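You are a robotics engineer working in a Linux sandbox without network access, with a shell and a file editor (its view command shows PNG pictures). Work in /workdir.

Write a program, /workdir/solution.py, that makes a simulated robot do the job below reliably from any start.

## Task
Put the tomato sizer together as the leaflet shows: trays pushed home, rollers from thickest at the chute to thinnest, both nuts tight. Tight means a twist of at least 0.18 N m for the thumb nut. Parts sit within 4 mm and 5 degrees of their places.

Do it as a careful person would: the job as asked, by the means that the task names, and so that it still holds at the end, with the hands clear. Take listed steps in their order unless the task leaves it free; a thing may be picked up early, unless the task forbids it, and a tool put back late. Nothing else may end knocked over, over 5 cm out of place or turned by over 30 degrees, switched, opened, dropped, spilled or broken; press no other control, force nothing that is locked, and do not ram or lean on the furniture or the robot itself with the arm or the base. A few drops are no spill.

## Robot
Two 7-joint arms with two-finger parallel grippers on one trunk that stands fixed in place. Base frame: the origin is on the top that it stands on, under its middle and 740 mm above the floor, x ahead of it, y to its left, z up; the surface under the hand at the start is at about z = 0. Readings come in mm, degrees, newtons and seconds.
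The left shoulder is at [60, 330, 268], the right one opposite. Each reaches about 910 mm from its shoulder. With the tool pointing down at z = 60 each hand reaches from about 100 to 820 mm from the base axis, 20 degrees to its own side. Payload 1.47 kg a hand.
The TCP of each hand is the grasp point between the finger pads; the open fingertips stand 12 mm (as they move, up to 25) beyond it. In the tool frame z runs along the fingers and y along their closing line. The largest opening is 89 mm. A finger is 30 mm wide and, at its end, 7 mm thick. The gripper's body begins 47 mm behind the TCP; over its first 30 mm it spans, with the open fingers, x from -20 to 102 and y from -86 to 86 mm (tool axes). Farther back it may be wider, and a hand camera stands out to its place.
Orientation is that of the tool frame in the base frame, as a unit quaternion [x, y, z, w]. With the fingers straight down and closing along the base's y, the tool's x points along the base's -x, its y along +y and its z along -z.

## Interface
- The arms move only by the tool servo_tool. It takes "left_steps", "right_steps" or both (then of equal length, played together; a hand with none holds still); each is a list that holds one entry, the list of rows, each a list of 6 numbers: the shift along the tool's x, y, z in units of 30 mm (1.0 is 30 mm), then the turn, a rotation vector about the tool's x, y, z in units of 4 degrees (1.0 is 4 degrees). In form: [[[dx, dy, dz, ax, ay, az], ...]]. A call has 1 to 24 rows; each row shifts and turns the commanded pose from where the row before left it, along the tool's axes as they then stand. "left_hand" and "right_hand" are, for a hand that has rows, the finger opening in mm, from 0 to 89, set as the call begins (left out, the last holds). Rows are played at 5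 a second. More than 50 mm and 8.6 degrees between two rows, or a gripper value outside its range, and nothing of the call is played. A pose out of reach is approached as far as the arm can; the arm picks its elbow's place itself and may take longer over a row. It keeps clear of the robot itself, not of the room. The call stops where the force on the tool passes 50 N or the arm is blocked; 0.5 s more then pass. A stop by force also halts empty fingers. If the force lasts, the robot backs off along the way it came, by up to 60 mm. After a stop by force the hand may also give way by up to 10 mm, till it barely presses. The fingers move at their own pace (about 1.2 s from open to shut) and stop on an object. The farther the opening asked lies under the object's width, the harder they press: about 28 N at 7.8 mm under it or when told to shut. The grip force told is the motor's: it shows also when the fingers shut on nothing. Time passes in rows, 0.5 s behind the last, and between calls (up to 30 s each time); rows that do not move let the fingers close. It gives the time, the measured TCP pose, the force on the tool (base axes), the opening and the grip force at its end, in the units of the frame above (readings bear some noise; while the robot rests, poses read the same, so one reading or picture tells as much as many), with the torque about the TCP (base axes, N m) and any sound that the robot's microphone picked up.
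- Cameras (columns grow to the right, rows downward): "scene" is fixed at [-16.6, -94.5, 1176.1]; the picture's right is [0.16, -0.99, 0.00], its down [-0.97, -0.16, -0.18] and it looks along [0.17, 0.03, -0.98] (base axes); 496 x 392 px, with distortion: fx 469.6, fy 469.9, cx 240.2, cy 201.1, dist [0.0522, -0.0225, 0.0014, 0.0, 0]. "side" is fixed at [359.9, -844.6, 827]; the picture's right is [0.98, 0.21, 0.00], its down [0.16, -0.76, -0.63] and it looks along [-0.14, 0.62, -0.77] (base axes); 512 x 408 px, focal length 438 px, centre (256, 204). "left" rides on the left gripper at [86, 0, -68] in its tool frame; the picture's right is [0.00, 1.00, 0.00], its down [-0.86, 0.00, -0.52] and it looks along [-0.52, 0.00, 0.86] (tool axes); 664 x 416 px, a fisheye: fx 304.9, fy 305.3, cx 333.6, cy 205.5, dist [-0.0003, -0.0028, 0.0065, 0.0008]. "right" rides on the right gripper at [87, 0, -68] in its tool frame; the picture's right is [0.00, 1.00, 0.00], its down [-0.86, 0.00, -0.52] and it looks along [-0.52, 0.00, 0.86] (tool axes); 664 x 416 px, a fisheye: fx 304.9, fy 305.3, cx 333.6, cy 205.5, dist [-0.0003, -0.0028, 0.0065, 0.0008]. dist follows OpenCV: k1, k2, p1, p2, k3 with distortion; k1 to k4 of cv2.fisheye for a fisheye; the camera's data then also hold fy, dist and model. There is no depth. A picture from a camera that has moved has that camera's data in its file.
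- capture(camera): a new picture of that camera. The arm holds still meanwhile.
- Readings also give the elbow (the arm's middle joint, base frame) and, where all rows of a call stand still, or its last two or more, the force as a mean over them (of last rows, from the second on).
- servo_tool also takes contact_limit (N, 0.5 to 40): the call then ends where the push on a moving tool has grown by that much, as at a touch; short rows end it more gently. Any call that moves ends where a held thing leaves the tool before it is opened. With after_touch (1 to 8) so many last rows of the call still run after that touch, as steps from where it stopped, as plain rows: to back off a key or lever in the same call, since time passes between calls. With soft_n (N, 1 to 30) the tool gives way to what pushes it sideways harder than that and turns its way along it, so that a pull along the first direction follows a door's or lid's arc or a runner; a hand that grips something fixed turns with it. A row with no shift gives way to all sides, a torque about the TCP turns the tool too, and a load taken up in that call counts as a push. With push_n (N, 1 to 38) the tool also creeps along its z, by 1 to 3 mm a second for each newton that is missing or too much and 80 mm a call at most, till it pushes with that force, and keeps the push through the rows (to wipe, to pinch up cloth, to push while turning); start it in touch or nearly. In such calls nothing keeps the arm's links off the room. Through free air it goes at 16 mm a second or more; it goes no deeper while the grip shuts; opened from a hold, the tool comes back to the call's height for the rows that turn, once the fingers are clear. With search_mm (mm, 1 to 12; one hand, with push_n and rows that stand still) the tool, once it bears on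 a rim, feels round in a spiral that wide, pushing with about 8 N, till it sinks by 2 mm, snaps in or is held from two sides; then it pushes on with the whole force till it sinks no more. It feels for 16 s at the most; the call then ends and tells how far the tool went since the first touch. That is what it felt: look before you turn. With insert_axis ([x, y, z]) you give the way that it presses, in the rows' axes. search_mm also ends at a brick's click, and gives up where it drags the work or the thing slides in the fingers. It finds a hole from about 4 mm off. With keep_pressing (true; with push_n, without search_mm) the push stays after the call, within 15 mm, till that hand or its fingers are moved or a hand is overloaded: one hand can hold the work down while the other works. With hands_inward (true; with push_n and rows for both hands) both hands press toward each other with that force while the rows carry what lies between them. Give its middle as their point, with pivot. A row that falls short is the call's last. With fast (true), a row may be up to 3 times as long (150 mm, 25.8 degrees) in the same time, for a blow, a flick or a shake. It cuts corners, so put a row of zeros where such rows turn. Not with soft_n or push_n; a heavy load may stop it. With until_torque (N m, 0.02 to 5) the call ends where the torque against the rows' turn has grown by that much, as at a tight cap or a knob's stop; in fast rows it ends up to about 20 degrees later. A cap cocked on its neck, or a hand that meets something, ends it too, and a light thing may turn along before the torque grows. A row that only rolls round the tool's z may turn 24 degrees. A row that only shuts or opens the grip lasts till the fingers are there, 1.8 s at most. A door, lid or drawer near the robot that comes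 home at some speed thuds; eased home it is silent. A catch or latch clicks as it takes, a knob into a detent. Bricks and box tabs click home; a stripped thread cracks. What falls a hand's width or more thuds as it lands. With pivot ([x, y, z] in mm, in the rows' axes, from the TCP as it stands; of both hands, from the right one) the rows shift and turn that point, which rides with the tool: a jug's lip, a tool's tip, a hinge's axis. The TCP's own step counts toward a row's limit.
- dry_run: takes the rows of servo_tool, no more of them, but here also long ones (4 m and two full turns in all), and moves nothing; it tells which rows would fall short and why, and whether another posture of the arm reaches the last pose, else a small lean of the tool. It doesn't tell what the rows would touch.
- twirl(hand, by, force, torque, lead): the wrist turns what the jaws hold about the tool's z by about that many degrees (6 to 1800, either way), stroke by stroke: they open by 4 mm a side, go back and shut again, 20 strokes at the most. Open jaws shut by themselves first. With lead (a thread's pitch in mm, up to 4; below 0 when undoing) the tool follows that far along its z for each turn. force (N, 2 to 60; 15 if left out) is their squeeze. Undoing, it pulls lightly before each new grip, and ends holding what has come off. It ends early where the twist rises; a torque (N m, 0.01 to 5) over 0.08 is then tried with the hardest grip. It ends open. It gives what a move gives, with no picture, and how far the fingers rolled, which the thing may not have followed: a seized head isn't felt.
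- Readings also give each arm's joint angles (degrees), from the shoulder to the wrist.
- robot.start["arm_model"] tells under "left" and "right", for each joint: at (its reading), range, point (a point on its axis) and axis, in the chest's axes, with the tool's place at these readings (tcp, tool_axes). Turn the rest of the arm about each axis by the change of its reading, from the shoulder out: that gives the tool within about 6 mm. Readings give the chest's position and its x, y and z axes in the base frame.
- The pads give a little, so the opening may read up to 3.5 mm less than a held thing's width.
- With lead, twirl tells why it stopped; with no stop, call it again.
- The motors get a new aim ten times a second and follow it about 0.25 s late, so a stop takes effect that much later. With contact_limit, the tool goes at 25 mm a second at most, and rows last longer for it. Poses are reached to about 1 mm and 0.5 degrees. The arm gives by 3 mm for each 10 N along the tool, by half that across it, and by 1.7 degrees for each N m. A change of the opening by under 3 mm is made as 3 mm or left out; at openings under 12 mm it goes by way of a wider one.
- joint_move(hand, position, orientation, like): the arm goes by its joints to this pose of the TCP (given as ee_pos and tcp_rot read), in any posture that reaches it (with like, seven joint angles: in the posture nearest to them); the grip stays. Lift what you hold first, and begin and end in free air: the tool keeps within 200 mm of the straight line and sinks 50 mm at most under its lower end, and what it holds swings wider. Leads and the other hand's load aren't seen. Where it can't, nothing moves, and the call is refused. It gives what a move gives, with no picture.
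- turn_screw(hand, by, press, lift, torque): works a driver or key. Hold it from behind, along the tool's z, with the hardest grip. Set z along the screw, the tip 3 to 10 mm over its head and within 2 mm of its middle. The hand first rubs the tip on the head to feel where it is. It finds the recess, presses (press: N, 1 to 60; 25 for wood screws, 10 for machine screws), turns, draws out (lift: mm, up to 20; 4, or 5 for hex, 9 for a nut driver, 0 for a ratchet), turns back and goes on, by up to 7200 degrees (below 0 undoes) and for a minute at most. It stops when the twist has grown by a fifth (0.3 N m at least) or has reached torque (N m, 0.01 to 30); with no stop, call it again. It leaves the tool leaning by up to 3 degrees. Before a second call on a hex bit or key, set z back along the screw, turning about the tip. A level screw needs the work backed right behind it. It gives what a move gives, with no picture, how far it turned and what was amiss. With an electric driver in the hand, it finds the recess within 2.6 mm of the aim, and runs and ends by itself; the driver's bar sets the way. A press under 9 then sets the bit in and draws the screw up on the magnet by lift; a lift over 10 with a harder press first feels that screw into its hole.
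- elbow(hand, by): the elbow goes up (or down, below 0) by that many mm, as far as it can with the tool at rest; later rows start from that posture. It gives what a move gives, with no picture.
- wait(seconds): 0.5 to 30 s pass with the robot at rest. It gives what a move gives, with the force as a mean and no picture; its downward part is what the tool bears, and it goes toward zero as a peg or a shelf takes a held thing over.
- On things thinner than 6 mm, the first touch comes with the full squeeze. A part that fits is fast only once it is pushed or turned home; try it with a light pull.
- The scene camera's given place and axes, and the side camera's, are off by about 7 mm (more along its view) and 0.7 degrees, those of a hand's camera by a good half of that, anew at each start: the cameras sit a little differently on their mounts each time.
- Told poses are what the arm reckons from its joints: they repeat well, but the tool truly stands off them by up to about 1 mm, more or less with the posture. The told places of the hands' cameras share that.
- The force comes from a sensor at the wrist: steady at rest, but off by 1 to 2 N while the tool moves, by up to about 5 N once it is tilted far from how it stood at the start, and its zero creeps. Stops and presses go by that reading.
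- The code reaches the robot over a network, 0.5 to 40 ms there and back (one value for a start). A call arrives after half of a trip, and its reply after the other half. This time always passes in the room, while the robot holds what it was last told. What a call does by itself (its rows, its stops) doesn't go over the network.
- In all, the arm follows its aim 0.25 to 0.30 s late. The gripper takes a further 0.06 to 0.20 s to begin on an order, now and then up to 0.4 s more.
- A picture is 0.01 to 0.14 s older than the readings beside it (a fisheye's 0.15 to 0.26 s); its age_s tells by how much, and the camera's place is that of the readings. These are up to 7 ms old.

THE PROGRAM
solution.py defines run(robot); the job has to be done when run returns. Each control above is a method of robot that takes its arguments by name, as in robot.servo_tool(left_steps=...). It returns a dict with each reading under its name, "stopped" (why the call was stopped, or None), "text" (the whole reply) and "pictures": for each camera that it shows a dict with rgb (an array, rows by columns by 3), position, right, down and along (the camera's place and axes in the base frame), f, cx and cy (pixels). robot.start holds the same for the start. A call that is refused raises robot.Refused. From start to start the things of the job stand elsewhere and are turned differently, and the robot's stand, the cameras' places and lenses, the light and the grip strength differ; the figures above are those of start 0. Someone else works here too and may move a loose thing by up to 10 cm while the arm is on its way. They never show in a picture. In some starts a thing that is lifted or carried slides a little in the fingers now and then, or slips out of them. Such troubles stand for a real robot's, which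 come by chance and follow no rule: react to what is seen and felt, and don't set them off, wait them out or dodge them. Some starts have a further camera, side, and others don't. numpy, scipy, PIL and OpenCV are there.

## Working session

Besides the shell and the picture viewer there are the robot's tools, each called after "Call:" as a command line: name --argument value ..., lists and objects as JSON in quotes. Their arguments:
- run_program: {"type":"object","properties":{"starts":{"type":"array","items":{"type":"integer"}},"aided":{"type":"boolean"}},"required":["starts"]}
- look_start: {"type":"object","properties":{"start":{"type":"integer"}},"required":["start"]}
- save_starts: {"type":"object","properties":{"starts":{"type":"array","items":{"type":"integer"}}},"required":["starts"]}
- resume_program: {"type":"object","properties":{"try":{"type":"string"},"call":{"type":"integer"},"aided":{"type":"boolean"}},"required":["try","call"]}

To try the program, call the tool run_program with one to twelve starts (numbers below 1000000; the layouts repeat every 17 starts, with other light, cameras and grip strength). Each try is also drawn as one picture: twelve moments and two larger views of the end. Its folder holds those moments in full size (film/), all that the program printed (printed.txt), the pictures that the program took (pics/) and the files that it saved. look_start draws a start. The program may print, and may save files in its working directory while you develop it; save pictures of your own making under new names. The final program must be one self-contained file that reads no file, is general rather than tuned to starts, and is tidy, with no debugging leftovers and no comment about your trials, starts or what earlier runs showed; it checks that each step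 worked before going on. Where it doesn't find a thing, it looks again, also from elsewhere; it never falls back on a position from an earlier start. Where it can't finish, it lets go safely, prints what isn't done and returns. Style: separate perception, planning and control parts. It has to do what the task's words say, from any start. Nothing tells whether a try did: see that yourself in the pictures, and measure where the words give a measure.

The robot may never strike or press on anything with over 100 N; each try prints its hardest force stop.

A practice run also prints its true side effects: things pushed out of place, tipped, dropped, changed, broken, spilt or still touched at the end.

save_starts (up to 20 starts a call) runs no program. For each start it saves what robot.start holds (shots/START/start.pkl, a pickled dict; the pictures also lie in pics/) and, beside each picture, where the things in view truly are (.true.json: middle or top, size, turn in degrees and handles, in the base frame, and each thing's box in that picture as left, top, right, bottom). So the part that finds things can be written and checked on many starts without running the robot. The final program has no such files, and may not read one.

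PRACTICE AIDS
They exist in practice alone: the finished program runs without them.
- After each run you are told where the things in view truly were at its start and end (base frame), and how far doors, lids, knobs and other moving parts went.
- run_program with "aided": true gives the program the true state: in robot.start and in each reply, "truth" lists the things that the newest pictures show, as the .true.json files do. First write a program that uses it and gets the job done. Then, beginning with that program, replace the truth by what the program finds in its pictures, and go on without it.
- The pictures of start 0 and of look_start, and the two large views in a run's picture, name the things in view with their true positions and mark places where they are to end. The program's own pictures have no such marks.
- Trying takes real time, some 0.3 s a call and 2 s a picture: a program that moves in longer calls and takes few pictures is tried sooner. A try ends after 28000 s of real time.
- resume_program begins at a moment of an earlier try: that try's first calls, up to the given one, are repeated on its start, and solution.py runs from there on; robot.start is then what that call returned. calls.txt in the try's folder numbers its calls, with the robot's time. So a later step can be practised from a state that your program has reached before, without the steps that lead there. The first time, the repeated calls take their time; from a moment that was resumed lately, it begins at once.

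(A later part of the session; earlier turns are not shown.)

```bash
cd /workdir && ls . src dev && cat build.sh && cat src/a_base.py src/b_models.py
```

```text
.:
build.sh
dev
pics
runs
shots
solution.py
src
start0
v

dev:
c0.npy
cal.pkl
cal0.npy
ctl0.py
ff.py
fitdims.py
gather.py
h.py
hook.py
lay.py
lib0.py
m0.pkl
mont.py
pk.py
sol.py
t.py
t1.py
t10.py
t11.py
t2.py
t3.py
t4.py
t5.py
t6.py
t7.py
t8.py
t9.py

src:
a_base.py
b_models.py
c_see.py
d_plan.py
e_arm.py
f_job.py
#!/bin/bash
cd /workdir
cat src/a_base.py src/b_models.py src/c_see.py src/d_plan.py src/e_arm.py src/f_job.py > dev/sol.py
if [ "$1" = final ]; then grep -v '# DEV$' dev/sol.py > solution.py; else cat dev/sol.py dev/hook.py > solution.py; fi
python -c "import sys;sys.path.insert(0,'/workdir');import solution" && wc -l solution.py
"""Assembles the tomato sizer: trays, rollers, keeper bars, thumb nuts.

Units are mm, degrees and newtons. Poses are 4 x 4 matrices in the base frame.
The file has four parts: geometry and models, perception, planning, control.
"""
import functools
import heapq
import itertools
from dataclasses import dataclass

import cv2
import numpy as np
from scipy.spatial.transform import Rotation


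# =============================================================================
# Geometry
# =============================================================================

def shift(x=0.0, y=0.0, z=0.0):
    pose = np.eye(4)
    pose[:3, 3] = x, y, z
    return pose


def turn(x=0.0, y=0.0, z=0.0):
    """Rotation given as a rotation vector in degrees."""
    pose = np.eye(4)
    pose[:3, :3] = Rotation.from_rotvec([x, y, z], degrees=True).as_matrix()
    return pose


def step(six):
    return shift(*six[:3]) @ turn(*six[3:])


def six_of(pose):
    return np.r_[pose[:3, 3], Rotation.from_matrix(pose[:3, :3]).as_rotvec(degrees=True)]


def inverse(pose):
    result = np.eye(4)
    result[:3, :3] = pose[:3, :3].T
    result[:3, 3] = -pose[:3, :3].T @ pose[:3, 3]
    return result


def apply(pose, points):
    return np.asarray(points, float) @ pose[:3, :3].T + pose[:3, 3]


def unit(vectors):
    return vectors / np.maximum(np.linalg.norm(vectors, axis=-1, keepdims=True), 1e-9)


def wrap(angle, period=360.0):
    return (angle + period / 2) % period - period / 2


def bearing(vector):
    return float(np.degrees(np.arctan2(vector[1], vector[0])))


def distance(a, b):
    """Level distance between the origins of two poses."""
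    return float(np.linalg.norm(a[:2, 3] - b[:2, 3]))


def slant(pose, axis=2):
    """Angle between one axis of a pose and the vertical."""
    return float(np.degrees(np.arccos(np.clip(pose[2, axis], -1, 1))))


DOWN = turn(y=180)


def hand_pose(position, yaw=0.0, pitch=0.0):
    """Fingers down, the camera looking along yaw; pitch swings the fingers that way."""
    return shift(*position) @ turn(z=yaw) @ turn(y=-pitch) @ DOWN


def yaw_and_lean(tool):
    """Splits a tool's orientation into turn(z=yaw) @ turn(*lean) @ DOWN."""
    x, y, z, w = Rotation.from_matrix((tool @ DOWN)[:3, :3]).as_quat()
    yaw = wrap(2 * np.degrees(np.arctan2(z, w)))
    return yaw, six_of(turn(z=-yaw) @ tool @ DOWN)[3:5]


def line(start, end, length, angle=8.0):
    """Poses along the straight way from start to end, the start left out."""
    change = six_of(inverse(start) @ end)
    count = max(1, int(np.ceil(max(np.linalg.norm(change[:3]) / length,
                                   np.linalg.norm(change[3:]) / angle))))
    return [start @ step(change * (k + 1) / count) for k in range(count)]


# =============================================================================
# Models
# =============================================================================
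# The sizer's own axes: origin on the table between the studs, x from the front
# wall to the back wall, y toward the chute. A part's own axes: x along it, z up,
# origin in the middle of its underside (of a roller: on its axis).

WALL_INNER, WALL_OUTER, WALL_HALF, WALL_TOP = 44.0, 60.0, 125.0, 78.0
PLATE_TOP, RAIL_TOP, LINTEL, BAY_EDGE = 4.0, 12.0, 40.0, 86.0
NOTCHES, NOTCH_HALF, AXLE_HEIGHT = (84.0, 28.0, -28.0, -84.0), 6.9, 70.0
BAYS, RAILS = (58.0, 0.0, -58.0), (87.0, 29.0, -29.0, -87.0)
STUD_X, STUD_TOP, PIN_Y, PIN_TOP = 52.0, 98.0, 110.0, 86.0
TRAY_HALF, TAB_END, ROLLER_HALF, BAR_HEIGHT, NUT_HEIGHT = 53.0, 81.0, 42.0, 12.0, 17.0
RACK_HEIGHT = 30.0
HUES = {"red": (0, 10), "orange": (21, 9), "yellow": (45, 12), "green": (136, 22), "blue": (220, 16)}


def box(x, y, z):
    return np.array([sorted(x), sorted(y), sorted(z)], float).T


def box_points(bounds, spacing):
    """Points on the faces of a box."""
    counts = np.ceil((bounds[1] - bounds[0]) / spacing).astype(int) + 1
    grid = np.array(list(itertools.product(*map(np.linspace, bounds[0], bounds[1], counts))))
    return grid[(np.isclose(grid, bounds[0]) | np.isclose(grid, bounds[1])).any(axis=1)]


def crossing(eye, points, boxes, margin=0.3):
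    """Where the rays from eye (0) through points (1) enter and leave each box."""
    rays = points - eye
    rays = np.where(np.abs(rays) < 1e-9, 1e-9, rays)[:, None]
    near, far = (boxes[:, 0] + margin - eye) / rays, (boxes[:, 1] - margin - eye) / rays
    return np.minimum(near, far).max(axis=2), np.maximum(near, far).min(axis=2)


def edge(start, end, spacing, *vectors):
    """Samples of a straight edge: rows of point, direction and the given vectors."""
    start, end = np.array(start, float), np.array(end, float)
    count = max(1, round(np.linalg.norm(end - start) / spacing))
    return [[start + (end - start) * (k + 0.5) / count, unit(end - start), *vectors]
            for k in range(count)]


def prism(section, low, high, spacing, pose=np.eye(4)):
    """Edge samples of an upright convex prism, with the normals of the two faces at each."""
    rows, up = [], np.array([0.0, 0.0, 1.0])
    following = np.roll(section, -1, axis=0)
    normals = unit(np.cross(np.c_[following - section, np.zeros(len(section))], up))
    for k, (a, b) in enumerate(zip(section, following)):
        rows += edge([*a, low], [*b, low], spacing, normals[k], -up)
        rows += edge([*a, high], [*b, high], spacing, normals[k], up)
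        rows += edge([*a, low], [*a, high], spacing, normals[k], normals[k - 1])
    return np.array(rows) @ pose[:3, :3].T + np.array([1, 0, 0, 0])[:, None] * pose[:3, 3]


def circle(radius, count=40):
    angles = np.linspace(0, 2 * np.pi, count, endpoint=False)
    return radius * np.c_[np.cos(angles), np.sin(angles)]


def rectangle(x, y):
    return np.array([[x[0], y[0]], [x[1], y[0]], [x[1], y[1]], [x[0], y[1]]], float)


def rounded(half_x, half_y, radius):
    arc = circle(radius, 12) @ turn(z=15)[:2, :2].T
    return arc + np.sign(arc) * [half_x - radius, half_y - radius]


class Wireframe:
    """Fixed edges, each with the direction toward its brighter side."""

    def __init__(self, rows, boxes=()):
        self.points, self.along, self.brighter = np.array(rows, float).reshape(-1, 3, 3).transpose(1, 0, 2)
        self.boxes = np.array(boxes).reshape(-1, 2, 3)

    def edges(self, eye):
        enter, leave = crossing(eye, self.points, self.boxes)
        keep = ~((enter < leave) & (enter < 1) & (leave > 0)).any(axis=1)
        return self.points[keep], self.along[keep], self.brighter[keep]


def bore(x, radius, height):
    """Wireframe rows for the rims of an upright hole through a part."""
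    return [[(x + radius * c, radius * s, z), (-s, c, 0), (c, s, 0)] for c, s in circle(1.0, 20) for z in (0, height)]


def pierces(eye, points, piece):
    """Which of the rays from eye through points meet a prism."""
    normals = np.unique(piece[:, 2:].reshape(-1, 3).round(4), axis=0)
    room = (piece[:, 0] @ normals.T).max(axis=0) + 0.3 - normals @ eye
    pace = (points - eye) @ normals.T + 1e-9
    return np.where(pace < 0, room / pace, 0).max(axis=1) < np.where(pace > 0, room / pace, np.inf).min(axis=1)


@dataclass(eq=False)
class Kind:
    """A loose part: its prisms and marks for seeing it, its boxes for keeping clear of it.

    rests are the ways it is laid out, upsets the further ways it can lie after a fall.
    """
    name: str
    family: str
    colour: str
    pieces: list
    boxes: np.ndarray
    marks: list
    rests: tuple = (np.eye(4),)
    upsets: tuple = ()

    def __post_init__(self):
        self.marks = Wireframe(self.marks, self.boxes[:1])
        self.middle, self.size = self.boxes[0].mean(axis=0), np.ptp(self.boxes[0], axis=0)
        self.corners = np.vstack([piece[:, 0] for piece in self.pieces])
        self.upsets = tuple(self.laid(turn(*angles)) for angles in self.upsets)

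    def laid(self, pose):
        """The pose raised or lowered till the part touches the table."""
        return shift(z=-apply(pose, box_points(self.boxes[0], 500))[:, 2].min()) @ pose

    def edges(self, eye):
        """The outline seen from eye: points, directions, and directions into the part."""
        rows = []
        for piece in self.pieces:
            sight = eye - piece[:, 0]
            outline = piece[(piece[:, 2] * sight).sum(axis=1) * (piece[:, 3] * sight).sum(axis=1) < 0]
            for other in self.pieces:
                if other is not piece:
                    outline = outline[~pierces(eye, outline[:, 0], other)]
            rows.append(outline)
        points, along, first, second = np.vstack(rows).transpose(1, 0, 2)
        return points, along, -(first + second)


def tray_kind(colour):
    pieces = [prism(rounded(TRAY_HALF, 24.8, 4.6), 3.5, 34, 4),
              prism(rectangle((1 - TAB_END, -TRAY_HALF), (-4.5, 4.5)), 12, 32, 3)]
    boxes = [box((-TRAY_HALF, TRAY_HALF), (-25, 25), (0, 34)), box((-TAB_END, -TRAY_HALF), (-5, 5), (12, 32))]
    rim = [row for s in (-1, 1) for row in edge((-45, s * 22.3, 34), (45, s * 22.3, 34), 6, (0, s, 0))
           + edge((s * 50.3, -18, 34), (s * 50.3, 18, 34), 6, (s, 0, 0))]
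    return Kind(f"{colour} tray", "tray", colour, pieces, np.array(boxes), rim,
                upsets=((90, 0, 0), (-90, 0, 0), (0, 180, 0), (0, 90, 0)))


def roller_kind(name, diameter):
    r = diameter / 2
    body = prism(circle(r - 0.15), 0.5 - ROLLER_HALF, ROLLER_HALF - 0.5, 4, turn(y=90))
    boxes = [box((-ROLLER_HALF, ROLLER_HALF), (-r, r), (-r, r))]
    boxes += [box((s * ROLLER_HALF, s * 62), (-4, 4), (-4, 4)) for s in (-1, 1)]
    return Kind(f"{name} roller", "roller", "blue", [body], np.array(boxes), [], (shift(z=RACK_HEIGHT), shift(z=r)))


TRAYS = [tray_kind(colour) for colour in ("green", "yellow", "red")]
ROLLERS = [roller_kind(*entry) for entry in
           (("thickest", 40.0), ("thick", 34.0), ("thin", 28.0), ("thinnest", 22.0))]
BAR = Kind("keeper bar", "bar", "orange", [prism(rectangle((-124.6, 124.6), (-7.9, 7.9)), 0.4, BAR_HEIGHT, 3)],
           np.array([box((-125, 125), (-8, 8), (0, BAR_HEIGHT))]),
           bore(0, 3.6, BAR_HEIGHT) + bore(PIN_Y, 3.2, BAR_HEIGHT) + bore(-PIN_Y, 3.2, BAR_HEIGHT),
           upsets=((90, 0, 0),))
NUT = Kind("thumb nut", "nut", "black", [prism(circle(13.4), 5.2, 16.8, 3), prism(circle(7.9, 24), 0.2, 5.2, 3)],
           np.array([box((-14, 14), (-14, 14), (0, NUT_HEIGHT))]), bore(0, 4.0, NUT_HEIGHT),
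           upsets=((0, 180, 0), (0, 90, 0)))
COLOUR_GROUPS = [[kind] for kind in TRAYS] + [ROLLERS, [BAR], [NUT]]


def wall_tops():
    """The stretches in y of the flat wall tops between the notches."""
    ends = sorted([-WALL_HALF, WALL_HALF] + [y + s * NOTCH_HALF for y in NOTCHES for s in (-1, 1)])
    return list(zip(ends[::2], ends[1::2]))


CHUTE = [box((-28, 28), (142, 148), (PLATE_TOP, 95)), box((-42, 42), (127, 144), (81, 94)),
         box((-42, 42), (144, 160), (90, 104)), box((-42, 42), (160, 176), (100, 113))]
CHUTE += [box((s * 40, s * 43), y, z) for s in (-1, 1)
          for y, z in (((124, 150), (84, 117)), ((150, 177), (97, 134)))]
WALLS = [box((s * WALL_INNER, s * WALL_OUTER), (-WALL_HALF, WALL_HALF), (PLATE_TOP, WALL_TOP))
         for s in (-1, 1)]
POSTS = [box((s * STUD_X - 3, s * STUD_X + 3), (y - 3, y + 3), (WALL_TOP, top))
         for s in (-1, 1) for y, top in ((-PIN_Y, PIN_TOP), (0, STUD_TOP), (PIN_Y, PIN_TOP))]
SIZER_BOXES = np.array(CHUTE + WALLS + POSTS + [box((-85, 70), (-158, 158), (0, PLATE_TOP))])
RACK_BOXES = np.array([box((s * WALL_INNER, s * WALL_OUTER), (-110, 110), (0, RACK_HEIGHT + 4)) for s in (-1, 1)]
                      + [box((-WALL_OUTER, WALL_OUTER), (-110, 110), (0, 5))])


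def sizer_wireframe(covers=()):
    """The sizer's edges; covers are the boxes of the parts that are on it."""
    x_axis, y_axis, z_axis = np.eye(3)
    rows, boxes = [], CHUTE + list(covers)
    for s in (-1, 1):
        inner, outer = s * WALL_INNER, s * WALL_OUTER
        boxes.append(box((inner, outer), (-WALL_HALF, WALL_HALF), (PLATE_TOP, AXLE_HEIGHT - 4)))
        for low, high in wall_tops():
            rows += edge((inner, low + 2, WALL_TOP), (inner, high - 2, WALL_TOP), 6, s * x_axis)
            rows += edge((outer, low + 2, WALL_TOP), (outer, high - 2, WALL_TOP), 6, -s * x_axis)
            rows += edge((inner + 2 * s, low, WALL_TOP), (outer - 2 * s, low, WALL_TOP), 4, y_axis)
            rows += edge((inner + 2 * s, high, WALL_TOP), (outer - 2 * s, high, WALL_TOP), 4, -y_axis)
            boxes.append(box((inner, outer), (low, high), (PLATE_TOP, WALL_TOP)))
        rows += edge((-WALL_OUTER, s * BAY_EDGE, PLATE_TOP + 3), (-WALL_OUTER, s * BAY_EDGE, LINTEL - 2),
                     4, s * y_axis)
        for y in RAILS:
            rows += edge((-40, y + 3 * s, RAIL_TOP), (40, y + 3 * s, RAIL_TOP), 10, -s * y_axis)
    rows += edge((-WALL_OUTER, -BAY_EDGE + 4, LINTEL), (-WALL_OUTER, BAY_EDGE - 4, LINTEL), 6, z_axis)
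    rows += edge((WALL_INNER, -120, PLATE_TOP), (WALL_INNER, 120, PLATE_TOP), 12, z_axis)
    return Wireframe(rows, boxes)


SURROUNDINGS = np.array([box((350, 450), (-900, 900), (0, 900)), box((-450, 350), (-900, -570), (0, 50)),
                         box((-450, 350), (530, 1500), (0, 100)), box((60, 350), (530, 1500), (0, 280))])
SHEET = shift(z=6) @ turn(y=30)
SHEET_BOXES = np.array([box((0, 45), (-210, 210), (0, 297)), box((45, 140), (-210, 210), (70, 190))])


def leaflet_wireframe(spacing):
    """The outline of the leaflet in the axes of its sheet, which leans back on a stand."""
    _, y_axis, z_axis = np.eye(3)
    return Wireframe(edge((0, -205, 0), (0, 205, 0), spacing, z_axis)
                     + edge((0, -205, 297), (0, 205, 297), spacing, -z_axis)
                     + edge((0, -210, 5), (0, -210, 292), spacing, y_axis)
                     + edge((0, 210, 5), (0, 210, 292), spacing, -y_axis))


HAND_CAMERA = shift(86.7, 0, -68) @ turn(z=90) @ turn(x=-31.14)


def tip_reach(gap):
    """How far the fingertips stand beyond the TCP at an opening."""
    return float(np.interp(gap, [0, 10, 28, 40, 60, 75, 89], [24.2, 25.0, 24.9, 24.0, 21.1, 17.4, 12.2]))


def finger_boxes(gap):
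    half, tip = gap / 2, tip_reach(gap)
    return [part for s in (-1, 1) for part in (
        box((-15, 15), (s * half, s * (half + 7)), (tip - 17, tip)),
        box((-15, 15), (s * half, s * (half + 9)), (tip - 38, tip - 17)))]


def gripper_boxes(gap):
    """The gripper in its tool axes: fingers, links, body, camera."""
    half, tip, knee = gap / 2, tip_reach(gap), 57 + 0.33 * gap
    boxes = finger_boxes(gap)
    for s in (-1, 1):
        boxes += [box((-14, 14), (s * half * 0.9, s * (half + 17)), (tip - 52, tip - 38)),
                  box((-10, 10), (s * half * 0.8, s * (half + knee + 17) / 2), (tip - 64, tip - 48)),
                  box((-8, 8), (s * 30, s * knee), (tip - 100, tip - 60))]
    return boxes + [box((-22, 22), (-54, 54), (-100, -49)), box((-38, 38), (-52, 52), (-200, -100)),
                    box((-60, -34), (-22, 22), (-124, -77)), box((74, 109), (-16, 16), (-101, -58)),
                    box((34, 80), (-6, 6), (-128, -88))]


def finger_wireframe(gap):
    """The outline of the wide open fingers as the hand's own camera sees it."""
    x_axis, y_axis, z_axis = np.eye(3)
    rows = []
    for s in (-1, 1):
        pad = s * gap / 2
        rows += edge((-14.4, pad, -22), (-14.4, pad, 6), 2, -x_axis)
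        rows += edge((-10, pad, 10.45), (10, pad, 10.45), 2, z_axis)
        rows += edge((15, pad + s * 2.6, 10.5), (15, pad + s * 6, 10.5), 0.6, z_axis)
        rows += edge((15, pad + s * 7.6, -3), (15, pad + s * 7.6, 9), 1.5, s * y_axis)
    return Wireframe(rows)


@dataclass(eq=False)
class Seat:
    """Where a part belongs and the poses on its way there, all in the sizer's axes."""
    name: str
    kind: Kind
    home: np.ndarray
    way: list


def seat(name, kind, home, *offsets):
    """An offset is a shift from home and, for starting a thread, a turn."""
    return Seat(name, kind, home, [shift(*offset[:3]) @ home @ turn(0, 0, *offset[3:]) for offset in offsets])


SIDES = (("back", STUD_X), ("front", -STUD_X))
STEPS = [
    [seat(kind.name, kind, shift(WALL_INNER - TRAY_HALF, y, PLATE_TOP), (-110, 0, 12), (-110, 0, 0), (-65, 0, 0))
     for kind, y in zip(TRAYS, BAYS)],
    [seat(kind.name, kind, shift(0, y, AXLE_HEIGHT), (0, 0, 34), (0, 0, 0)) for kind, y in zip(ROLLERS, NOTCHES)],
    [seat(f"{side} keeper bar", BAR, shift(x, 0, WALL_TOP) @ turn(z=90), (0, 0, 27), (0, 0, 0)) for side, x in SIDES],
    [seat(f"{side} thumb nut", NUT, shift(x, 0, WALL_TOP + BAR_HEIGHT), (0, 0, 16), (0, 0, 0), (0, 0, 0, -70), (0, 0, 0, -140))
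     for side, x in SIDES],
]
```

```bash
cd /workdir && cat src/c_see.py
```

```text
# =============================================================================
# Perception
# =============================================================================

class View:
    """One picture and its camera. A hand camera rides at mount on the tool."""

    def __init__(self, picture, tool=None, gap=None, mount=None):
        self.picture, self.tool, self.gap, self.mount = picture, tool, gap, mount
        if tool is None:
            self.pose = shift(*picture["position"])
            axes = np.array([picture["right"], picture["down"], picture["along"]], float).T
            self.pose[:3, :3] = Rotation.from_matrix(axes).as_matrix()
        else:
            self.pose = tool @ mount
        self.focal = np.array([picture["f"], picture.get("fy", picture["f"])])
        self.centre = np.array([picture["cx"], picture["cy"]])
        rgb = picture["rgb"].astype(np.float32)
        plain = rgb[(rgb.min(axis=2) > 30) & (rgb.max(axis=2) < 240)]
        self.rgb = cv2.GaussianBlur(rgb / np.median(plain / plain.mean(axis=1)[:, None], axis=0), (0, 0), 0.7)
        self.grey = self.rgb.mean(axis=2)
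        self.level = float(np.median(plain))
        self.hsv = cv2.cvtColor(self.rgb, cv2.COLOR_RGB2HSV)
        self._cache = {}

    def pixels(self, points):
        """Projects points that are given in the camera's axes."""
        k = self.picture.get("dist")
        if self.picture.get("model") == "fisheye":
            radius = np.maximum(np.linalg.norm(points[..., :2], axis=-1), 1e-9)
            t = np.minimum(np.arctan2(radius, points[..., 2]), 1.5)
            bent = t * (1 + k[0] * t ** 2 + k[1] * t ** 4 + k[2] * t ** 6 + k[3] * t ** 8)
            return self.centre + self.focal * points[..., :2] * (bent / radius)[..., None]
        flat = points[..., :2] / np.maximum(points[..., 2:], 1e-3)
        if k is not None:
            r2 = np.minimum((flat ** 2).sum(axis=-1, keepdims=True), 1.0)
            flat = flat * (1 + k[0] * r2 + k[1] * r2 ** 2)
        return self.centre + self.focal * flat

    def project(self, points):
        return self.pixels(apply(inverse(self.pose), points))

    def rays(self, pixels):
        """Lines of sight in base axes, leaving the small lens distortion aside."""
        flat = (pixels - self.centre) / self.focal
        if self.picture.get("model") == "fisheye":
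            angle = np.linalg.norm(flat, axis=-1, keepdims=True)
            return np.c_[unit(flat) * np.sin(angle), np.cos(angle)] @ self.pose[:3, :3].T
        return unit(np.c_[flat, np.ones(len(flat))]) @ self.pose[:3, :3].T

    def scale(self, point):
        """Pixels per mm at a point."""
        return self.focal[0] / np.linalg.norm(point - self.pose[:3, 3])

    @staticmethod
    def sample(image, pixels):
        """Image values at a two-dimensional array of pixel positions; zero outside."""
        return cv2.remap(image, pixels.astype(np.float32), None, cv2.INTER_LINEAR)

    def plan(self, image, grid):
        """The image as it falls on the points of a level grid."""
        return self.sample(image, self.project(grid))

    def usable(self, fingers=False):
        """1 where the picture shows the room: inside the lens's circle and not on the gripper."""
        if ("usable", fingers) not in self._cache:
            mask = np.zeros(self.grey.shape, np.float32)
            mask[3:-3, 3:-3] = 1
            if self.tool is not None:
                rows, columns = np.indices(mask.shape)
                mask[np.hypot(columns - self.centre[0], rows - self.centre[1]) > 1.08 * self.focal[0]] = 0
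                if not fingers:
                    for bounds in gripper_boxes(self.gap)[:-4]:
                        corners = self.project(apply(self.tool, box_points(bounds, 25)))
                        hull = cv2.convexHull(np.round(corners).astype(np.int32))
                        cv2.fillConvexPoly(mask, hull, 0)
                    mask = cv2.erode(mask, np.ones((5, 5)))
            self._cache["usable", fingers] = mask
        return self._cache["usable", fingers]

    def mask(self, colour):
        """1 where the picture has that colour."""
        if colour not in self._cache:
            hue, saturation, value = cv2.split(self.hsv)
            if colour == "black":
                around = cv2.blur(cv2.morphologyEx(self.grey, cv2.MORPH_CLOSE, np.ones((101, 101))), (31, 31))
                found = (value < 0.55 * np.minimum(around, 1.15 * self.level)) & (saturation < 0.4)
            else:
                middle, spread = HUES[colour]
                found = (np.abs(wrap(hue - middle)) < spread) & (saturation > 0.36) & (value * saturation > 9)
            self._cache[colour] = found.astype(np.float32)
        return self._cache[colour]

    def channel(self, colour):
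        """An image that steps up from the background onto a thing of that colour."""
        if colour is None:
            return self.grey
        if colour == "black":
            return -self.hsv[..., 2]
        pure = cv2.cvtColor(np.float32([[[HUES[colour][0], 1, 1]]]), cv2.COLOR_HSV2RGB)[0, 0]
        return self.rgb @ unit(pure - pure.mean())


@dataclass
class Term:
    """A model seen in a view. place maps the unknowns to its pose in the camera's axes."""
    view: View
    model: object
    place: object
    colour: str = None
    fingers: bool = False

    def match(self, unknowns, reach):
        """Looks across each model edge for the nearest clear edge in the picture."""
        view, pose = self.view, self.place(unknowns)
        points, along, inward = self.model.edges(inverse(pose)[:3, 3])
        spot = view.pixels(apply(pose, points))
        tangent = unit(view.pixels(apply(pose, points + 0.2 * along)) - spot)
        normal = tangent[:, ::-1] * [1, -1]
        normal *= np.sign(((view.pixels(apply(pose, points + 0.2 * inward)) - spot) * normal).sum(axis=1))[:, None]
        self.total, self.expected = max(len(points), 1), 0
        self.points, self.spot, self.normal, self.weight = points[:0], spot[:0], normal[:0], np.zeros(0)
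        if not len(points):
            return
        seen = view.sample(view.usable(self.fingers), spot[:, None])[:, 0] > 0.99
        self.expected = int(seen.sum())
        if not seen.any():
            return
        points, spot, tangent, normal = points[seen], spot[seen], tangent[seen], normal[seen]
        offsets = np.arange(-reach - 1.5, reach + 1.6, 0.5)
        across = spot[:, None] + offsets[:, None] * normal[:, None]
        image = view.channel(self.colour)
        profile = sum(view.sample(image, across + k * tangent[:, None]) for k in (-1, 0, 1)) / 3
        slope = (profile[:, 4:] - profile[:, :-4]) / 2
        offsets, across = offsets[2:-2], across[:, 2:-2]
        score = slope * np.exp(-offsets ** 2 / (6 * reach ** 2))
        score[:, 1:-1] *= (slope[:, 1:-1] >= slope[:, 2:]) & (slope[:, 1:-1] >= slope[:, :-2])
        if self.colour in HUES:
            mask = view.mask(self.colour)
            score *= view.sample(mask, across + 2.5 * normal[:, None]) > 0.5
            score *= view.sample(mask, across - 3.0 * normal[:, None]) < 0.5
        if not self.fingers:
            score *= view.sample(view.usable(), across) > 0.99
        best, rows = score[:, 1:-1].argmax(axis=1) + 1, np.arange(len(points))
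        before, peak, after = (slope[rows, best + k] for k in (-1, 0, 1))
        offset = offsets[best] + 0.25 * np.clip((after - before) / np.maximum(2 * peak - before - after, 1e-6), -1, 1)
        found = score[rows, best] > 1.5
        self.points, self.normal = points[found], normal[found]
        self.spot = (spot + offset[:, None] * normal)[found]
        self.weight = np.minimum(peak[found] / 7, 1.0)

    def errors(self, unknowns):
        spot = self.view.pixels(apply(self.place(unknowns), self.points))
        return ((spot - self.spot) * self.normal).sum(axis=1)

    def support(self, unknowns, tolerance=1.3):
        """The share of the visible edges that the picture confirms."""
        return float((np.abs(self.errors(unknowns)) < tolerance).sum() / max(self.expected, 8))


def fit(terms, spread, reaches):
    """Robust least squares on edge distances; spread is each unknown's prior deviation."""
    spread = np.array(spread, float)
    unknowns, free = np.zeros(len(spread)), np.flatnonzero(spread)
    prior = np.diag(spread[free] ** -2)
    nudges = 1e-3 * np.eye(len(spread))[free]

    def errors(values):
        return np.concatenate([term.errors(values) for term in terms])

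    for reach in reaches:
        for term in terms:
            term.match(unknowns, reach)
        trust = np.concatenate([term.weight for term in terms]) ** 2
        now = errors(unknowns)
        slopes = np.array([errors(unknowns + nudge) - now for nudge in nudges]).T / 1e-3
        for _ in range(3):
            weighted = slopes.T * trust / (1 + (3 * now / reach) ** 2)
            change = np.linalg.solve(weighted @ slopes + prior, weighted @ now + prior @ unknowns[free])
            unknowns[free] -= change
            now = now - slopes @ change
    return unknowns


def level_grid(x, y, z, cell):
    """Points of a level grid; rows run along x, columns along y."""
    xs, ys = np.meshgrid(np.arange(*x, cell), np.arange(*y, cell), indexing="ij")
    return np.dstack([xs, ys, np.full(xs.shape, float(z))])


def gradient(image):
    image = cv2.GaussianBlur(image, (0, 0), 0.7)
    return np.dstack([cv2.Sobel(image, -1, 1, 0), cv2.Sobel(image, -1, 0, 1)]) / 8


def find_sizer(view):
    """The rough pose of the sizer, told by its notched wall tops, and a score from 0 to 1."""
    grid = level_grid((50, 750), (-850, 850), WALL_TOP + 2, 2.0)
    slopes = gradient(np.log(view.plan(view.rgb.min(axis=2), grid) + 10))
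    slopes /= np.linalg.norm(slopes, axis=2, keepdims=True) + 0.02
    patch = level_grid((-100, 101), (-150, 151), 0, 2.0)
    best = 0.0, None
    for yaw in range(-30, 31, 2):
        x, y, _ = np.moveaxis(apply(turn(z=-yaw), patch), 2, 0)
        inside = np.minimum(np.minimum(abs(x) - WALL_INNER, WALL_OUTER - abs(x)), WALL_HALF - abs(y))
        inside = np.minimum(inside, np.abs(y[..., None] - NOTCHES).min(axis=2) - NOTCH_HALF)
        template = gradient(np.clip(inside / 2 + 0.5, 0, 1).astype(np.float32))
        template /= np.linalg.norm(template, axis=2).sum()
        _, score, _, (column, row) = cv2.minMaxLoc(cv2.matchTemplate(slopes, template, cv2.TM_CCORR))
        if score > best[0]:
            best = score, shift(*(grid[row, column] - patch[0, 0])[:2]) @ turn(z=yaw)
    return best


def scan(views, model, poses, offsets, width, fingers=False):
    """Tries a wireframe at each pose and offset. Gives the pose with the clearest edges."""
    best = -np.inf, None
    for pose in poses:
        points = apply(pose, model.points) + offsets[:, None]
        across = width * model.brighter @ pose[:3, :3].T
        score = 0
        for view, camera in views:
            bright, dark = (view.pixels(apply(inverse(camera), points + s * across)) for s in (1, -1))
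            rise = np.log((view.sample(view.grey, bright) + 8) / (view.sample(view.grey, dark) + 8))
            seen = view.sample(view.usable(fingers), bright) * view.sample(view.usable(fingers), dark)
            score = score + (np.tanh(rise / (0.8 if fingers else 0.1)) * seen).mean(axis=1)
        if score.max() > best[0]:
            best = score.max(), shift(*offsets[score.argmax()]) @ pose
    return best[1]


def mount_by_fingers(views):
    """Where a hand's camera sits on the tool, told by the outline of the open fingers."""
    model = finger_wireframe(views[0].gap)
    offsets = np.array(list(itertools.product(np.arange(-12, 12.1, 1.5), np.arange(-9, 9.1, 1.0),
                                              np.arange(-15, 15.1, 1.5))))
    tool = scan([(view, HAND_CAMERA) for view in views], model, [np.eye(4)], offsets, 1.2, fingers=True)
    mount = inverse(tool) @ HAND_CAMERA
    terms = [Term(view, model, lambda x: inverse(mount @ step(x)), fingers=True) for view in views]
    return mount @ step(fit(terms, [3, 3, 3, 0.3, 0.3, 0.3], (4, 3, 2)))


def calibrate(views, sizer, covers=()):
    """Fits the camera's mount and the sizer's pose to some views of one hand. Gives both and the support."""
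    mount, frame, fingers = views[0].mount, sizer_wireframe(covers), finger_wireframe(views[0].gap)

    def frame_in(view, k):
        def place(x):
            slack = x[12 + 6 * k:18 + 6 * k]
            camera = shift(*slack[:3]) @ view.tool @ mount @ step(x[6:12]) @ turn(*slack[3:])
            return inverse(camera) @ sizer @ step(x[:6])
        return place

    terms = [Term(view, frame, frame_in(view, k)) for k, view in enumerate(views)]
    own = [Term(view, fingers, lambda x: inverse(mount @ step(x[6:12])), fingers=True) for view in views]
    spread = [12, 12, 1, 0, 0, 2] + [2, 2, 2, 0.5, 0.5, 0.5] + [0.3, 0.3, 0.3, 0.07, 0.07, 0.07] * len(views)
    x = fit(terms + own, spread, (9, 6, 4, 3, 2, 2))
    return mount @ step(x[6:12]), sizer @ step(x[:6]), np.mean([term.support(x) for term in terms])


def find_leaflet(view, sizer):
    """The pose of the leaflet's sheet behind the sizer, or None."""
    offsets = level_grid((70, 260), (-140, 141), 0, 4.0).reshape(-1, 3) @ sizer[:3, :3].T
    poses = [sizer @ turn(z=yaw) @ SHEET for yaw in range(-20, 21, 2)]
    foot = scan([(view, view.pose)], leaflet_wireframe(25), poses, offsets, 4.0) @ inverse(SHEET)
    term = Term(view, leaflet_wireframe(8), lambda x: inverse(view.pose) @ foot @ step(x) @ SHEET)
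    x = fit([term], [5, 5, 0, 0, 0, 2], (5, 3, 2))
    return foot @ step(x) @ SHEET if term.support(x, 2.0) > 0.45 else None


@dataclass(eq=False)
class Thing:
    """A part at a pose, with the shares of its outline and of its marks that a picture confirmed."""
    kind: Kind
    pose: np.ndarray
    support: float = 1.0
    marked: float = 0.5
    shown: float = 1.0
    quality: float = 0.0

    @property
    def middle(self):
        return apply(self.pose, self.kind.middle)

    @property
    def upright(self):
        return slant(self.pose) < 25

    @property
    def merit(self):
        return self.support + 0.4 * self.marked

    def overlaps(self, other):
        return (np.abs(apply(inverse(self.pose), other.middle) - self.kind.middle) < self.kind.size / 2 + 8).all()


def hidden(eye, points, solids):
    """Which points lie behind one of the solids, which are pairs of a pose and boxes."""
    result = np.zeros(len(points), bool)
    for pose, boxes in solids:
        local = inverse(pose)
        enter, leave = crossing(apply(local, eye), apply(local, points), boxes)
        result |= ((enter < leave) & (enter < 1) & (leave > 0)).any(axis=1)
    return result


@dataclass
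class Exposed:
    """The edges of a model that no solid hides; the solids are given in the model's axes."""
    model: object
    solids: list

    def edges(self, eye):
        points, along, inward = self.model.edges(eye)
        keep = ~hidden(eye, points, self.solids)
        return points[keep], along[keep], inward[keep]


def refit(view, thing, reach, spread=(20, 20, 0, 0, 0, 15), solids=(), axes=None):
    """Fits a part that lies within reach (mm) of where it is thought to be.

    spread tells how far it may shift and turn in the given axes (else level ones at its middle).
    """
    kind, axes = thing.kind, shift(*thing.middle) if axes is None else axes
    covers = [(inverse(thing.pose) @ pose, boxes) for pose, boxes in solids]
    if kind.family == "roller":
        covers.append((np.eye(4), kind.boxes[1:]))
        if abs(thing.pose[2, 3] - RACK_HEIGHT) < 2:
            covers.append((shift(z=-RACK_HEIGHT), RACK_BOXES[:2]))
    toward, own = inverse(view.pose) @ axes, inverse(axes) @ thing.pose

    def place(x):
        return toward @ step(x) @ own

    scale = view.scale(thing.middle)
    outline, marks = Term(view, Exposed(kind, covers), place, kind.colour), Term(view, Exposed(kind.marks, covers), place)
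    terms = [outline, marks] if scale > 1.1 and kind.family != "tray" else [outline]
    widest, tolerance = max(reach * scale, 3.0), max(1.0, 0.7 * scale)
    x = fit(terms, spread, np.geomspace(widest, 2.0, 3 + int(np.log2(widest))))
    marks.match(x, 2.0)
    support = outline.support(x, tolerance)
    steepness = -unit(thing.middle - view.pose[:3, 3])[2]
    return Thing(kind, axes @ step(x) @ own, support, marks.support(x, tolerance) if marks.expected > 6 else 0.5,
                 outline.expected / outline.total, support ** 2 * steepness * np.sqrt(scale))


def find_in_hand(view, thing, solids, lifted):
    """Fits a held part. Still on its ground it may lie off centre; lifted it may have sunk or tilted."""
    axes = shift(*apply(view.tool, [0, 0, 17])) @ turn(z=bearing(view.tool[:, 1]) - 90)
    if lifted:
        spread = {"nut": (0, 0.2, 5, 0, 0, 0), "bar": (0, 0.2, 5, 0, 5, 0.3)}.get(thing.kind.family, (1, 0.2, 5, 0, 5, 0.3))
        starts = [shift(z=z) @ turn(y=tilt * spread[4]) for z, tilt in ((0, 0), (-5, 0), (-3, 1.5), (-3, -1.5))]
    else:
        spread, starts = (5, 0.2, 0, 0, 0, 0.3), [shift(x=x) for x in (0, 6, -6)]
    fits = [refit(view, Thing(thing.kind, axes @ start @ inverse(axes) @ thing.pose), 4, spread, solids, axes)
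            for start in starts]
    return max(fits, key=lambda fitted: fitted.merit + 0.05 * (fitted is fits[0]))


def patches(view, colour, height):
    """Patches of a colour, taken to lie at that height: pose along the patch, length, width."""
    mask = cv2.morphologyEx((view.mask(colour) * view.usable()).astype(np.uint8), cv2.MORPH_OPEN, np.ones((3, 3)))
    eye = view.pose[:3, 3]
    for contour in cv2.findContours(mask, cv2.RETR_EXTERNAL, cv2.CHAIN_APPROX_NONE)[0]:
        rays = view.rays(contour[:, 0].astype(float))
        if len(rays) < 14 or rays[:, 2].max() > -0.25:
            continue
        outline = eye + rays * (height - eye[2]) / rays[:, 2:]
        centre, (length, width), heading = cv2.minAreaRect(outline[:, :2].astype(np.float32))
        if length < width:
            length, width, heading = width, length, heading + 90
        yield shift(*centre) @ turn(z=heading), length, width


def identify(view, kinds, upset, place, length, width):
    """The part, of one of these kinds, that a patch shows whole; else None. upset kinds may lie any way up."""
    fits = []
    for kind in kinds:
        for rest, heading in itertools.product(kind.rests + kind.upsets * (kind in upset), (0, 90, 180, 270)):
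            pose = turn(z=heading) @ rest
            low, high = (limit(apply(pose, kind.corners), axis=0) for limit in (np.min, np.max))
            size, symmetric = high - low, kind.family in ("roller", "bar") or kind is NUT and abs(rest[2, 2]) > 0.9
            if (size[0] > size[1] - 14 and heading < (90 if symmetric else 360)
                    and 0.85 * size[0] < length < 1.2 * size[0] + 25 and 0.6 * size[1] < width < 2 * size[1] + 15):
                fits.append(refit(view, Thing(kind, place @ shift(*-(low + high)[:2] / 2) @ pose), 12))
    best = max(fits, key=lambda thing: thing.merit + 0.06 * thing.upright + 0.004 * thing.pose[2, 3] * thing.upright,
               default=None)
    return best if best and best.support > 0.72 and best.shown > 0.75 else None


class Scene:
    """What is known of the table: the sizer, the leaflet, the rack and the parts."""
    WORK_AREA = box((-400, 340), (-560, 510), (-50, 200))
    MAST = np.eye(4), np.array([box((-50, 50), (-50, 50), (0, 1000))])
    UNSEEN = np.array([box((90, 350), (-260, 260), (0, 130)), box((160, 350), (-260, 260), (130, 270))])

    def __init__(self, shoulders):
        self.sizer = self.leaflet = self.rack = None
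        self.loose, self.fitted, self.hints, self.upset = [], {}, [], set()
        self.columns = [(shift(*at), np.array([box((-55, 55), (-55, 55), (0, 400))])) for at in shoulders]

    def fixtures(self):
        """Until the leaflet has been seen, all the room behind the sizer counts as taken."""
        leaflet = (self.sizer, self.UNSEEN) if self.leaflet is None else (self.leaflet, SHEET_BOXES)
        solids = [self.MAST, (self.sizer, SIZER_BOXES), (self.sizer, SURROUNDINGS), leaflet, (self.rack, RACK_BOXES)]
        return [solid for solid in solids if solid[0] is not None]

    def solids(self, without=None, fitted=True):
        things = self.loose + (list(self.fitted.values()) if fitted else [])
        return self.fixtures() + [(thing.pose, thing.kind.boxes) for thing in things if thing is not without]

    def within(self, point):
        local = apply(inverse(self.sizer), point)
        return (self.WORK_AREA[0] < local).all() and (local < self.WORK_AREA[1]).all()

    def known(self, kind):
        return [thing for thing in self.loose if thing.kind is kind]

    def forget(self, thing):
        self.loose = [other for other in self.loose if other is not thing]

    def replace(self, thing):
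        self.loose = [old for old in self.loose if not (old.kind.colour == thing.kind.colour and old.overlaps(thing))]
        self.loose.append(thing)

    def gone(self, view, thing):
        """Whether the view shows the place of a thing without it."""
        eye = view.pose[:3, 3]
        outline = apply(thing.pose, thing.kind.edges(apply(inverse(thing.pose), eye))[0])
        points = 0.7 * outline + 0.3 * thing.middle
        pixels = view.project(points)[:, None]
        seen = view.sample(view.usable(), pixels)[:, 0] > 0.99
        seen &= ~hidden(eye, points, self.solids(thing) + self.columns)
        return (unit(thing.middle - eye)[2] < -0.5 and seen.mean() > 0.6
                and view.sample(view.mask(thing.kind.colour), pixels)[seen].mean() < 0.2)

    def unexplained(self, view, kinds):
        """The patches of a colour in the work area that are neither fitted parts nor the leaflet's print."""
        kind, eye = kinds[0], view.pose[:3, 3]
        height = apply(kind.rests[0], kind.middle)[2]
        others = [] if self.leaflet is None else [(self.leaflet, SHEET_BOXES)]
        others += [(thing.pose, thing.kind.boxes + [[-4], [4]]) for thing in self.fitted.values()
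                   if thing.kind.colour == kind.colour]
        for place, length, width in patches(view, kind.colour, height):
            centre = apply(place, [0, 0, height])
            if self.within(centre) and not hidden(eye, centre[None], others)[0]:
                yield place, length, width

    def notice(self, view):
        """Takes over what a view shows of the loose parts. Patches that it can't name become hints."""
        if view.tool is not None:
            self.loose = [thing for thing in self.loose if not self.gone(view, thing)]
        for kinds in COLOUR_GROUPS:
            for place, length, width in self.unexplained(view, kinds):
                thing = identify(view, kinds, self.upset, place, length, width) if view.tool is not None else None
                if thing:
                    self.add(thing)
                elif width > 0.4 * kinds[-1].size[1] and length < 1.5 * kinds[0].size[0] + 30:
                    self.hints.append((kinds[0].colour, place, length * width))
        self.find_rack()

    def add(self, thing):
        single = thing.kind.family in ("tray", "roller")
        rivals = [old for old in self.loose if old.kind.colour == thing.kind.colour
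                  and (old.overlaps(thing) or single and old.kind is thing.kind)]
        if all(thing.quality > old.quality or not old.overlaps(thing) for old in rivals):
            self.loose = [old for old in self.loose if old not in rivals] + [thing]

    def leads(self, kind):
        """Places where an unnamed patch of a part's colour was seen, the likeliest first."""
        area = kind.size[0] * kind.size[1]
        hints = sorted((hint for hint in self.hints if hint[0] == kind.colour),
                       key=lambda hint: abs(np.log(hint[2] / area)))
        taken = [shift(*thing.middle) for thing in self.loose if thing.kind.colour == kind.colour]
        for _, place, _ in hints:
            if all(distance(place, other) > 45 for other in taken):
                taken.append(place)
                yield place[:3, 3]

    def find_rack(self):
        racked = [thing for thing in self.loose
                  if thing.kind.family == "roller" and abs(thing.pose[2, 3] - RACK_HEIGHT) < 2]
        if len(racked) == len(ROLLERS):
            centre = np.mean([thing.pose[:2, 3] for thing in racked], axis=0)
            self.rack = shift(*centre) @ turn(z=bearing(racked[0].pose[:, 0]))
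```

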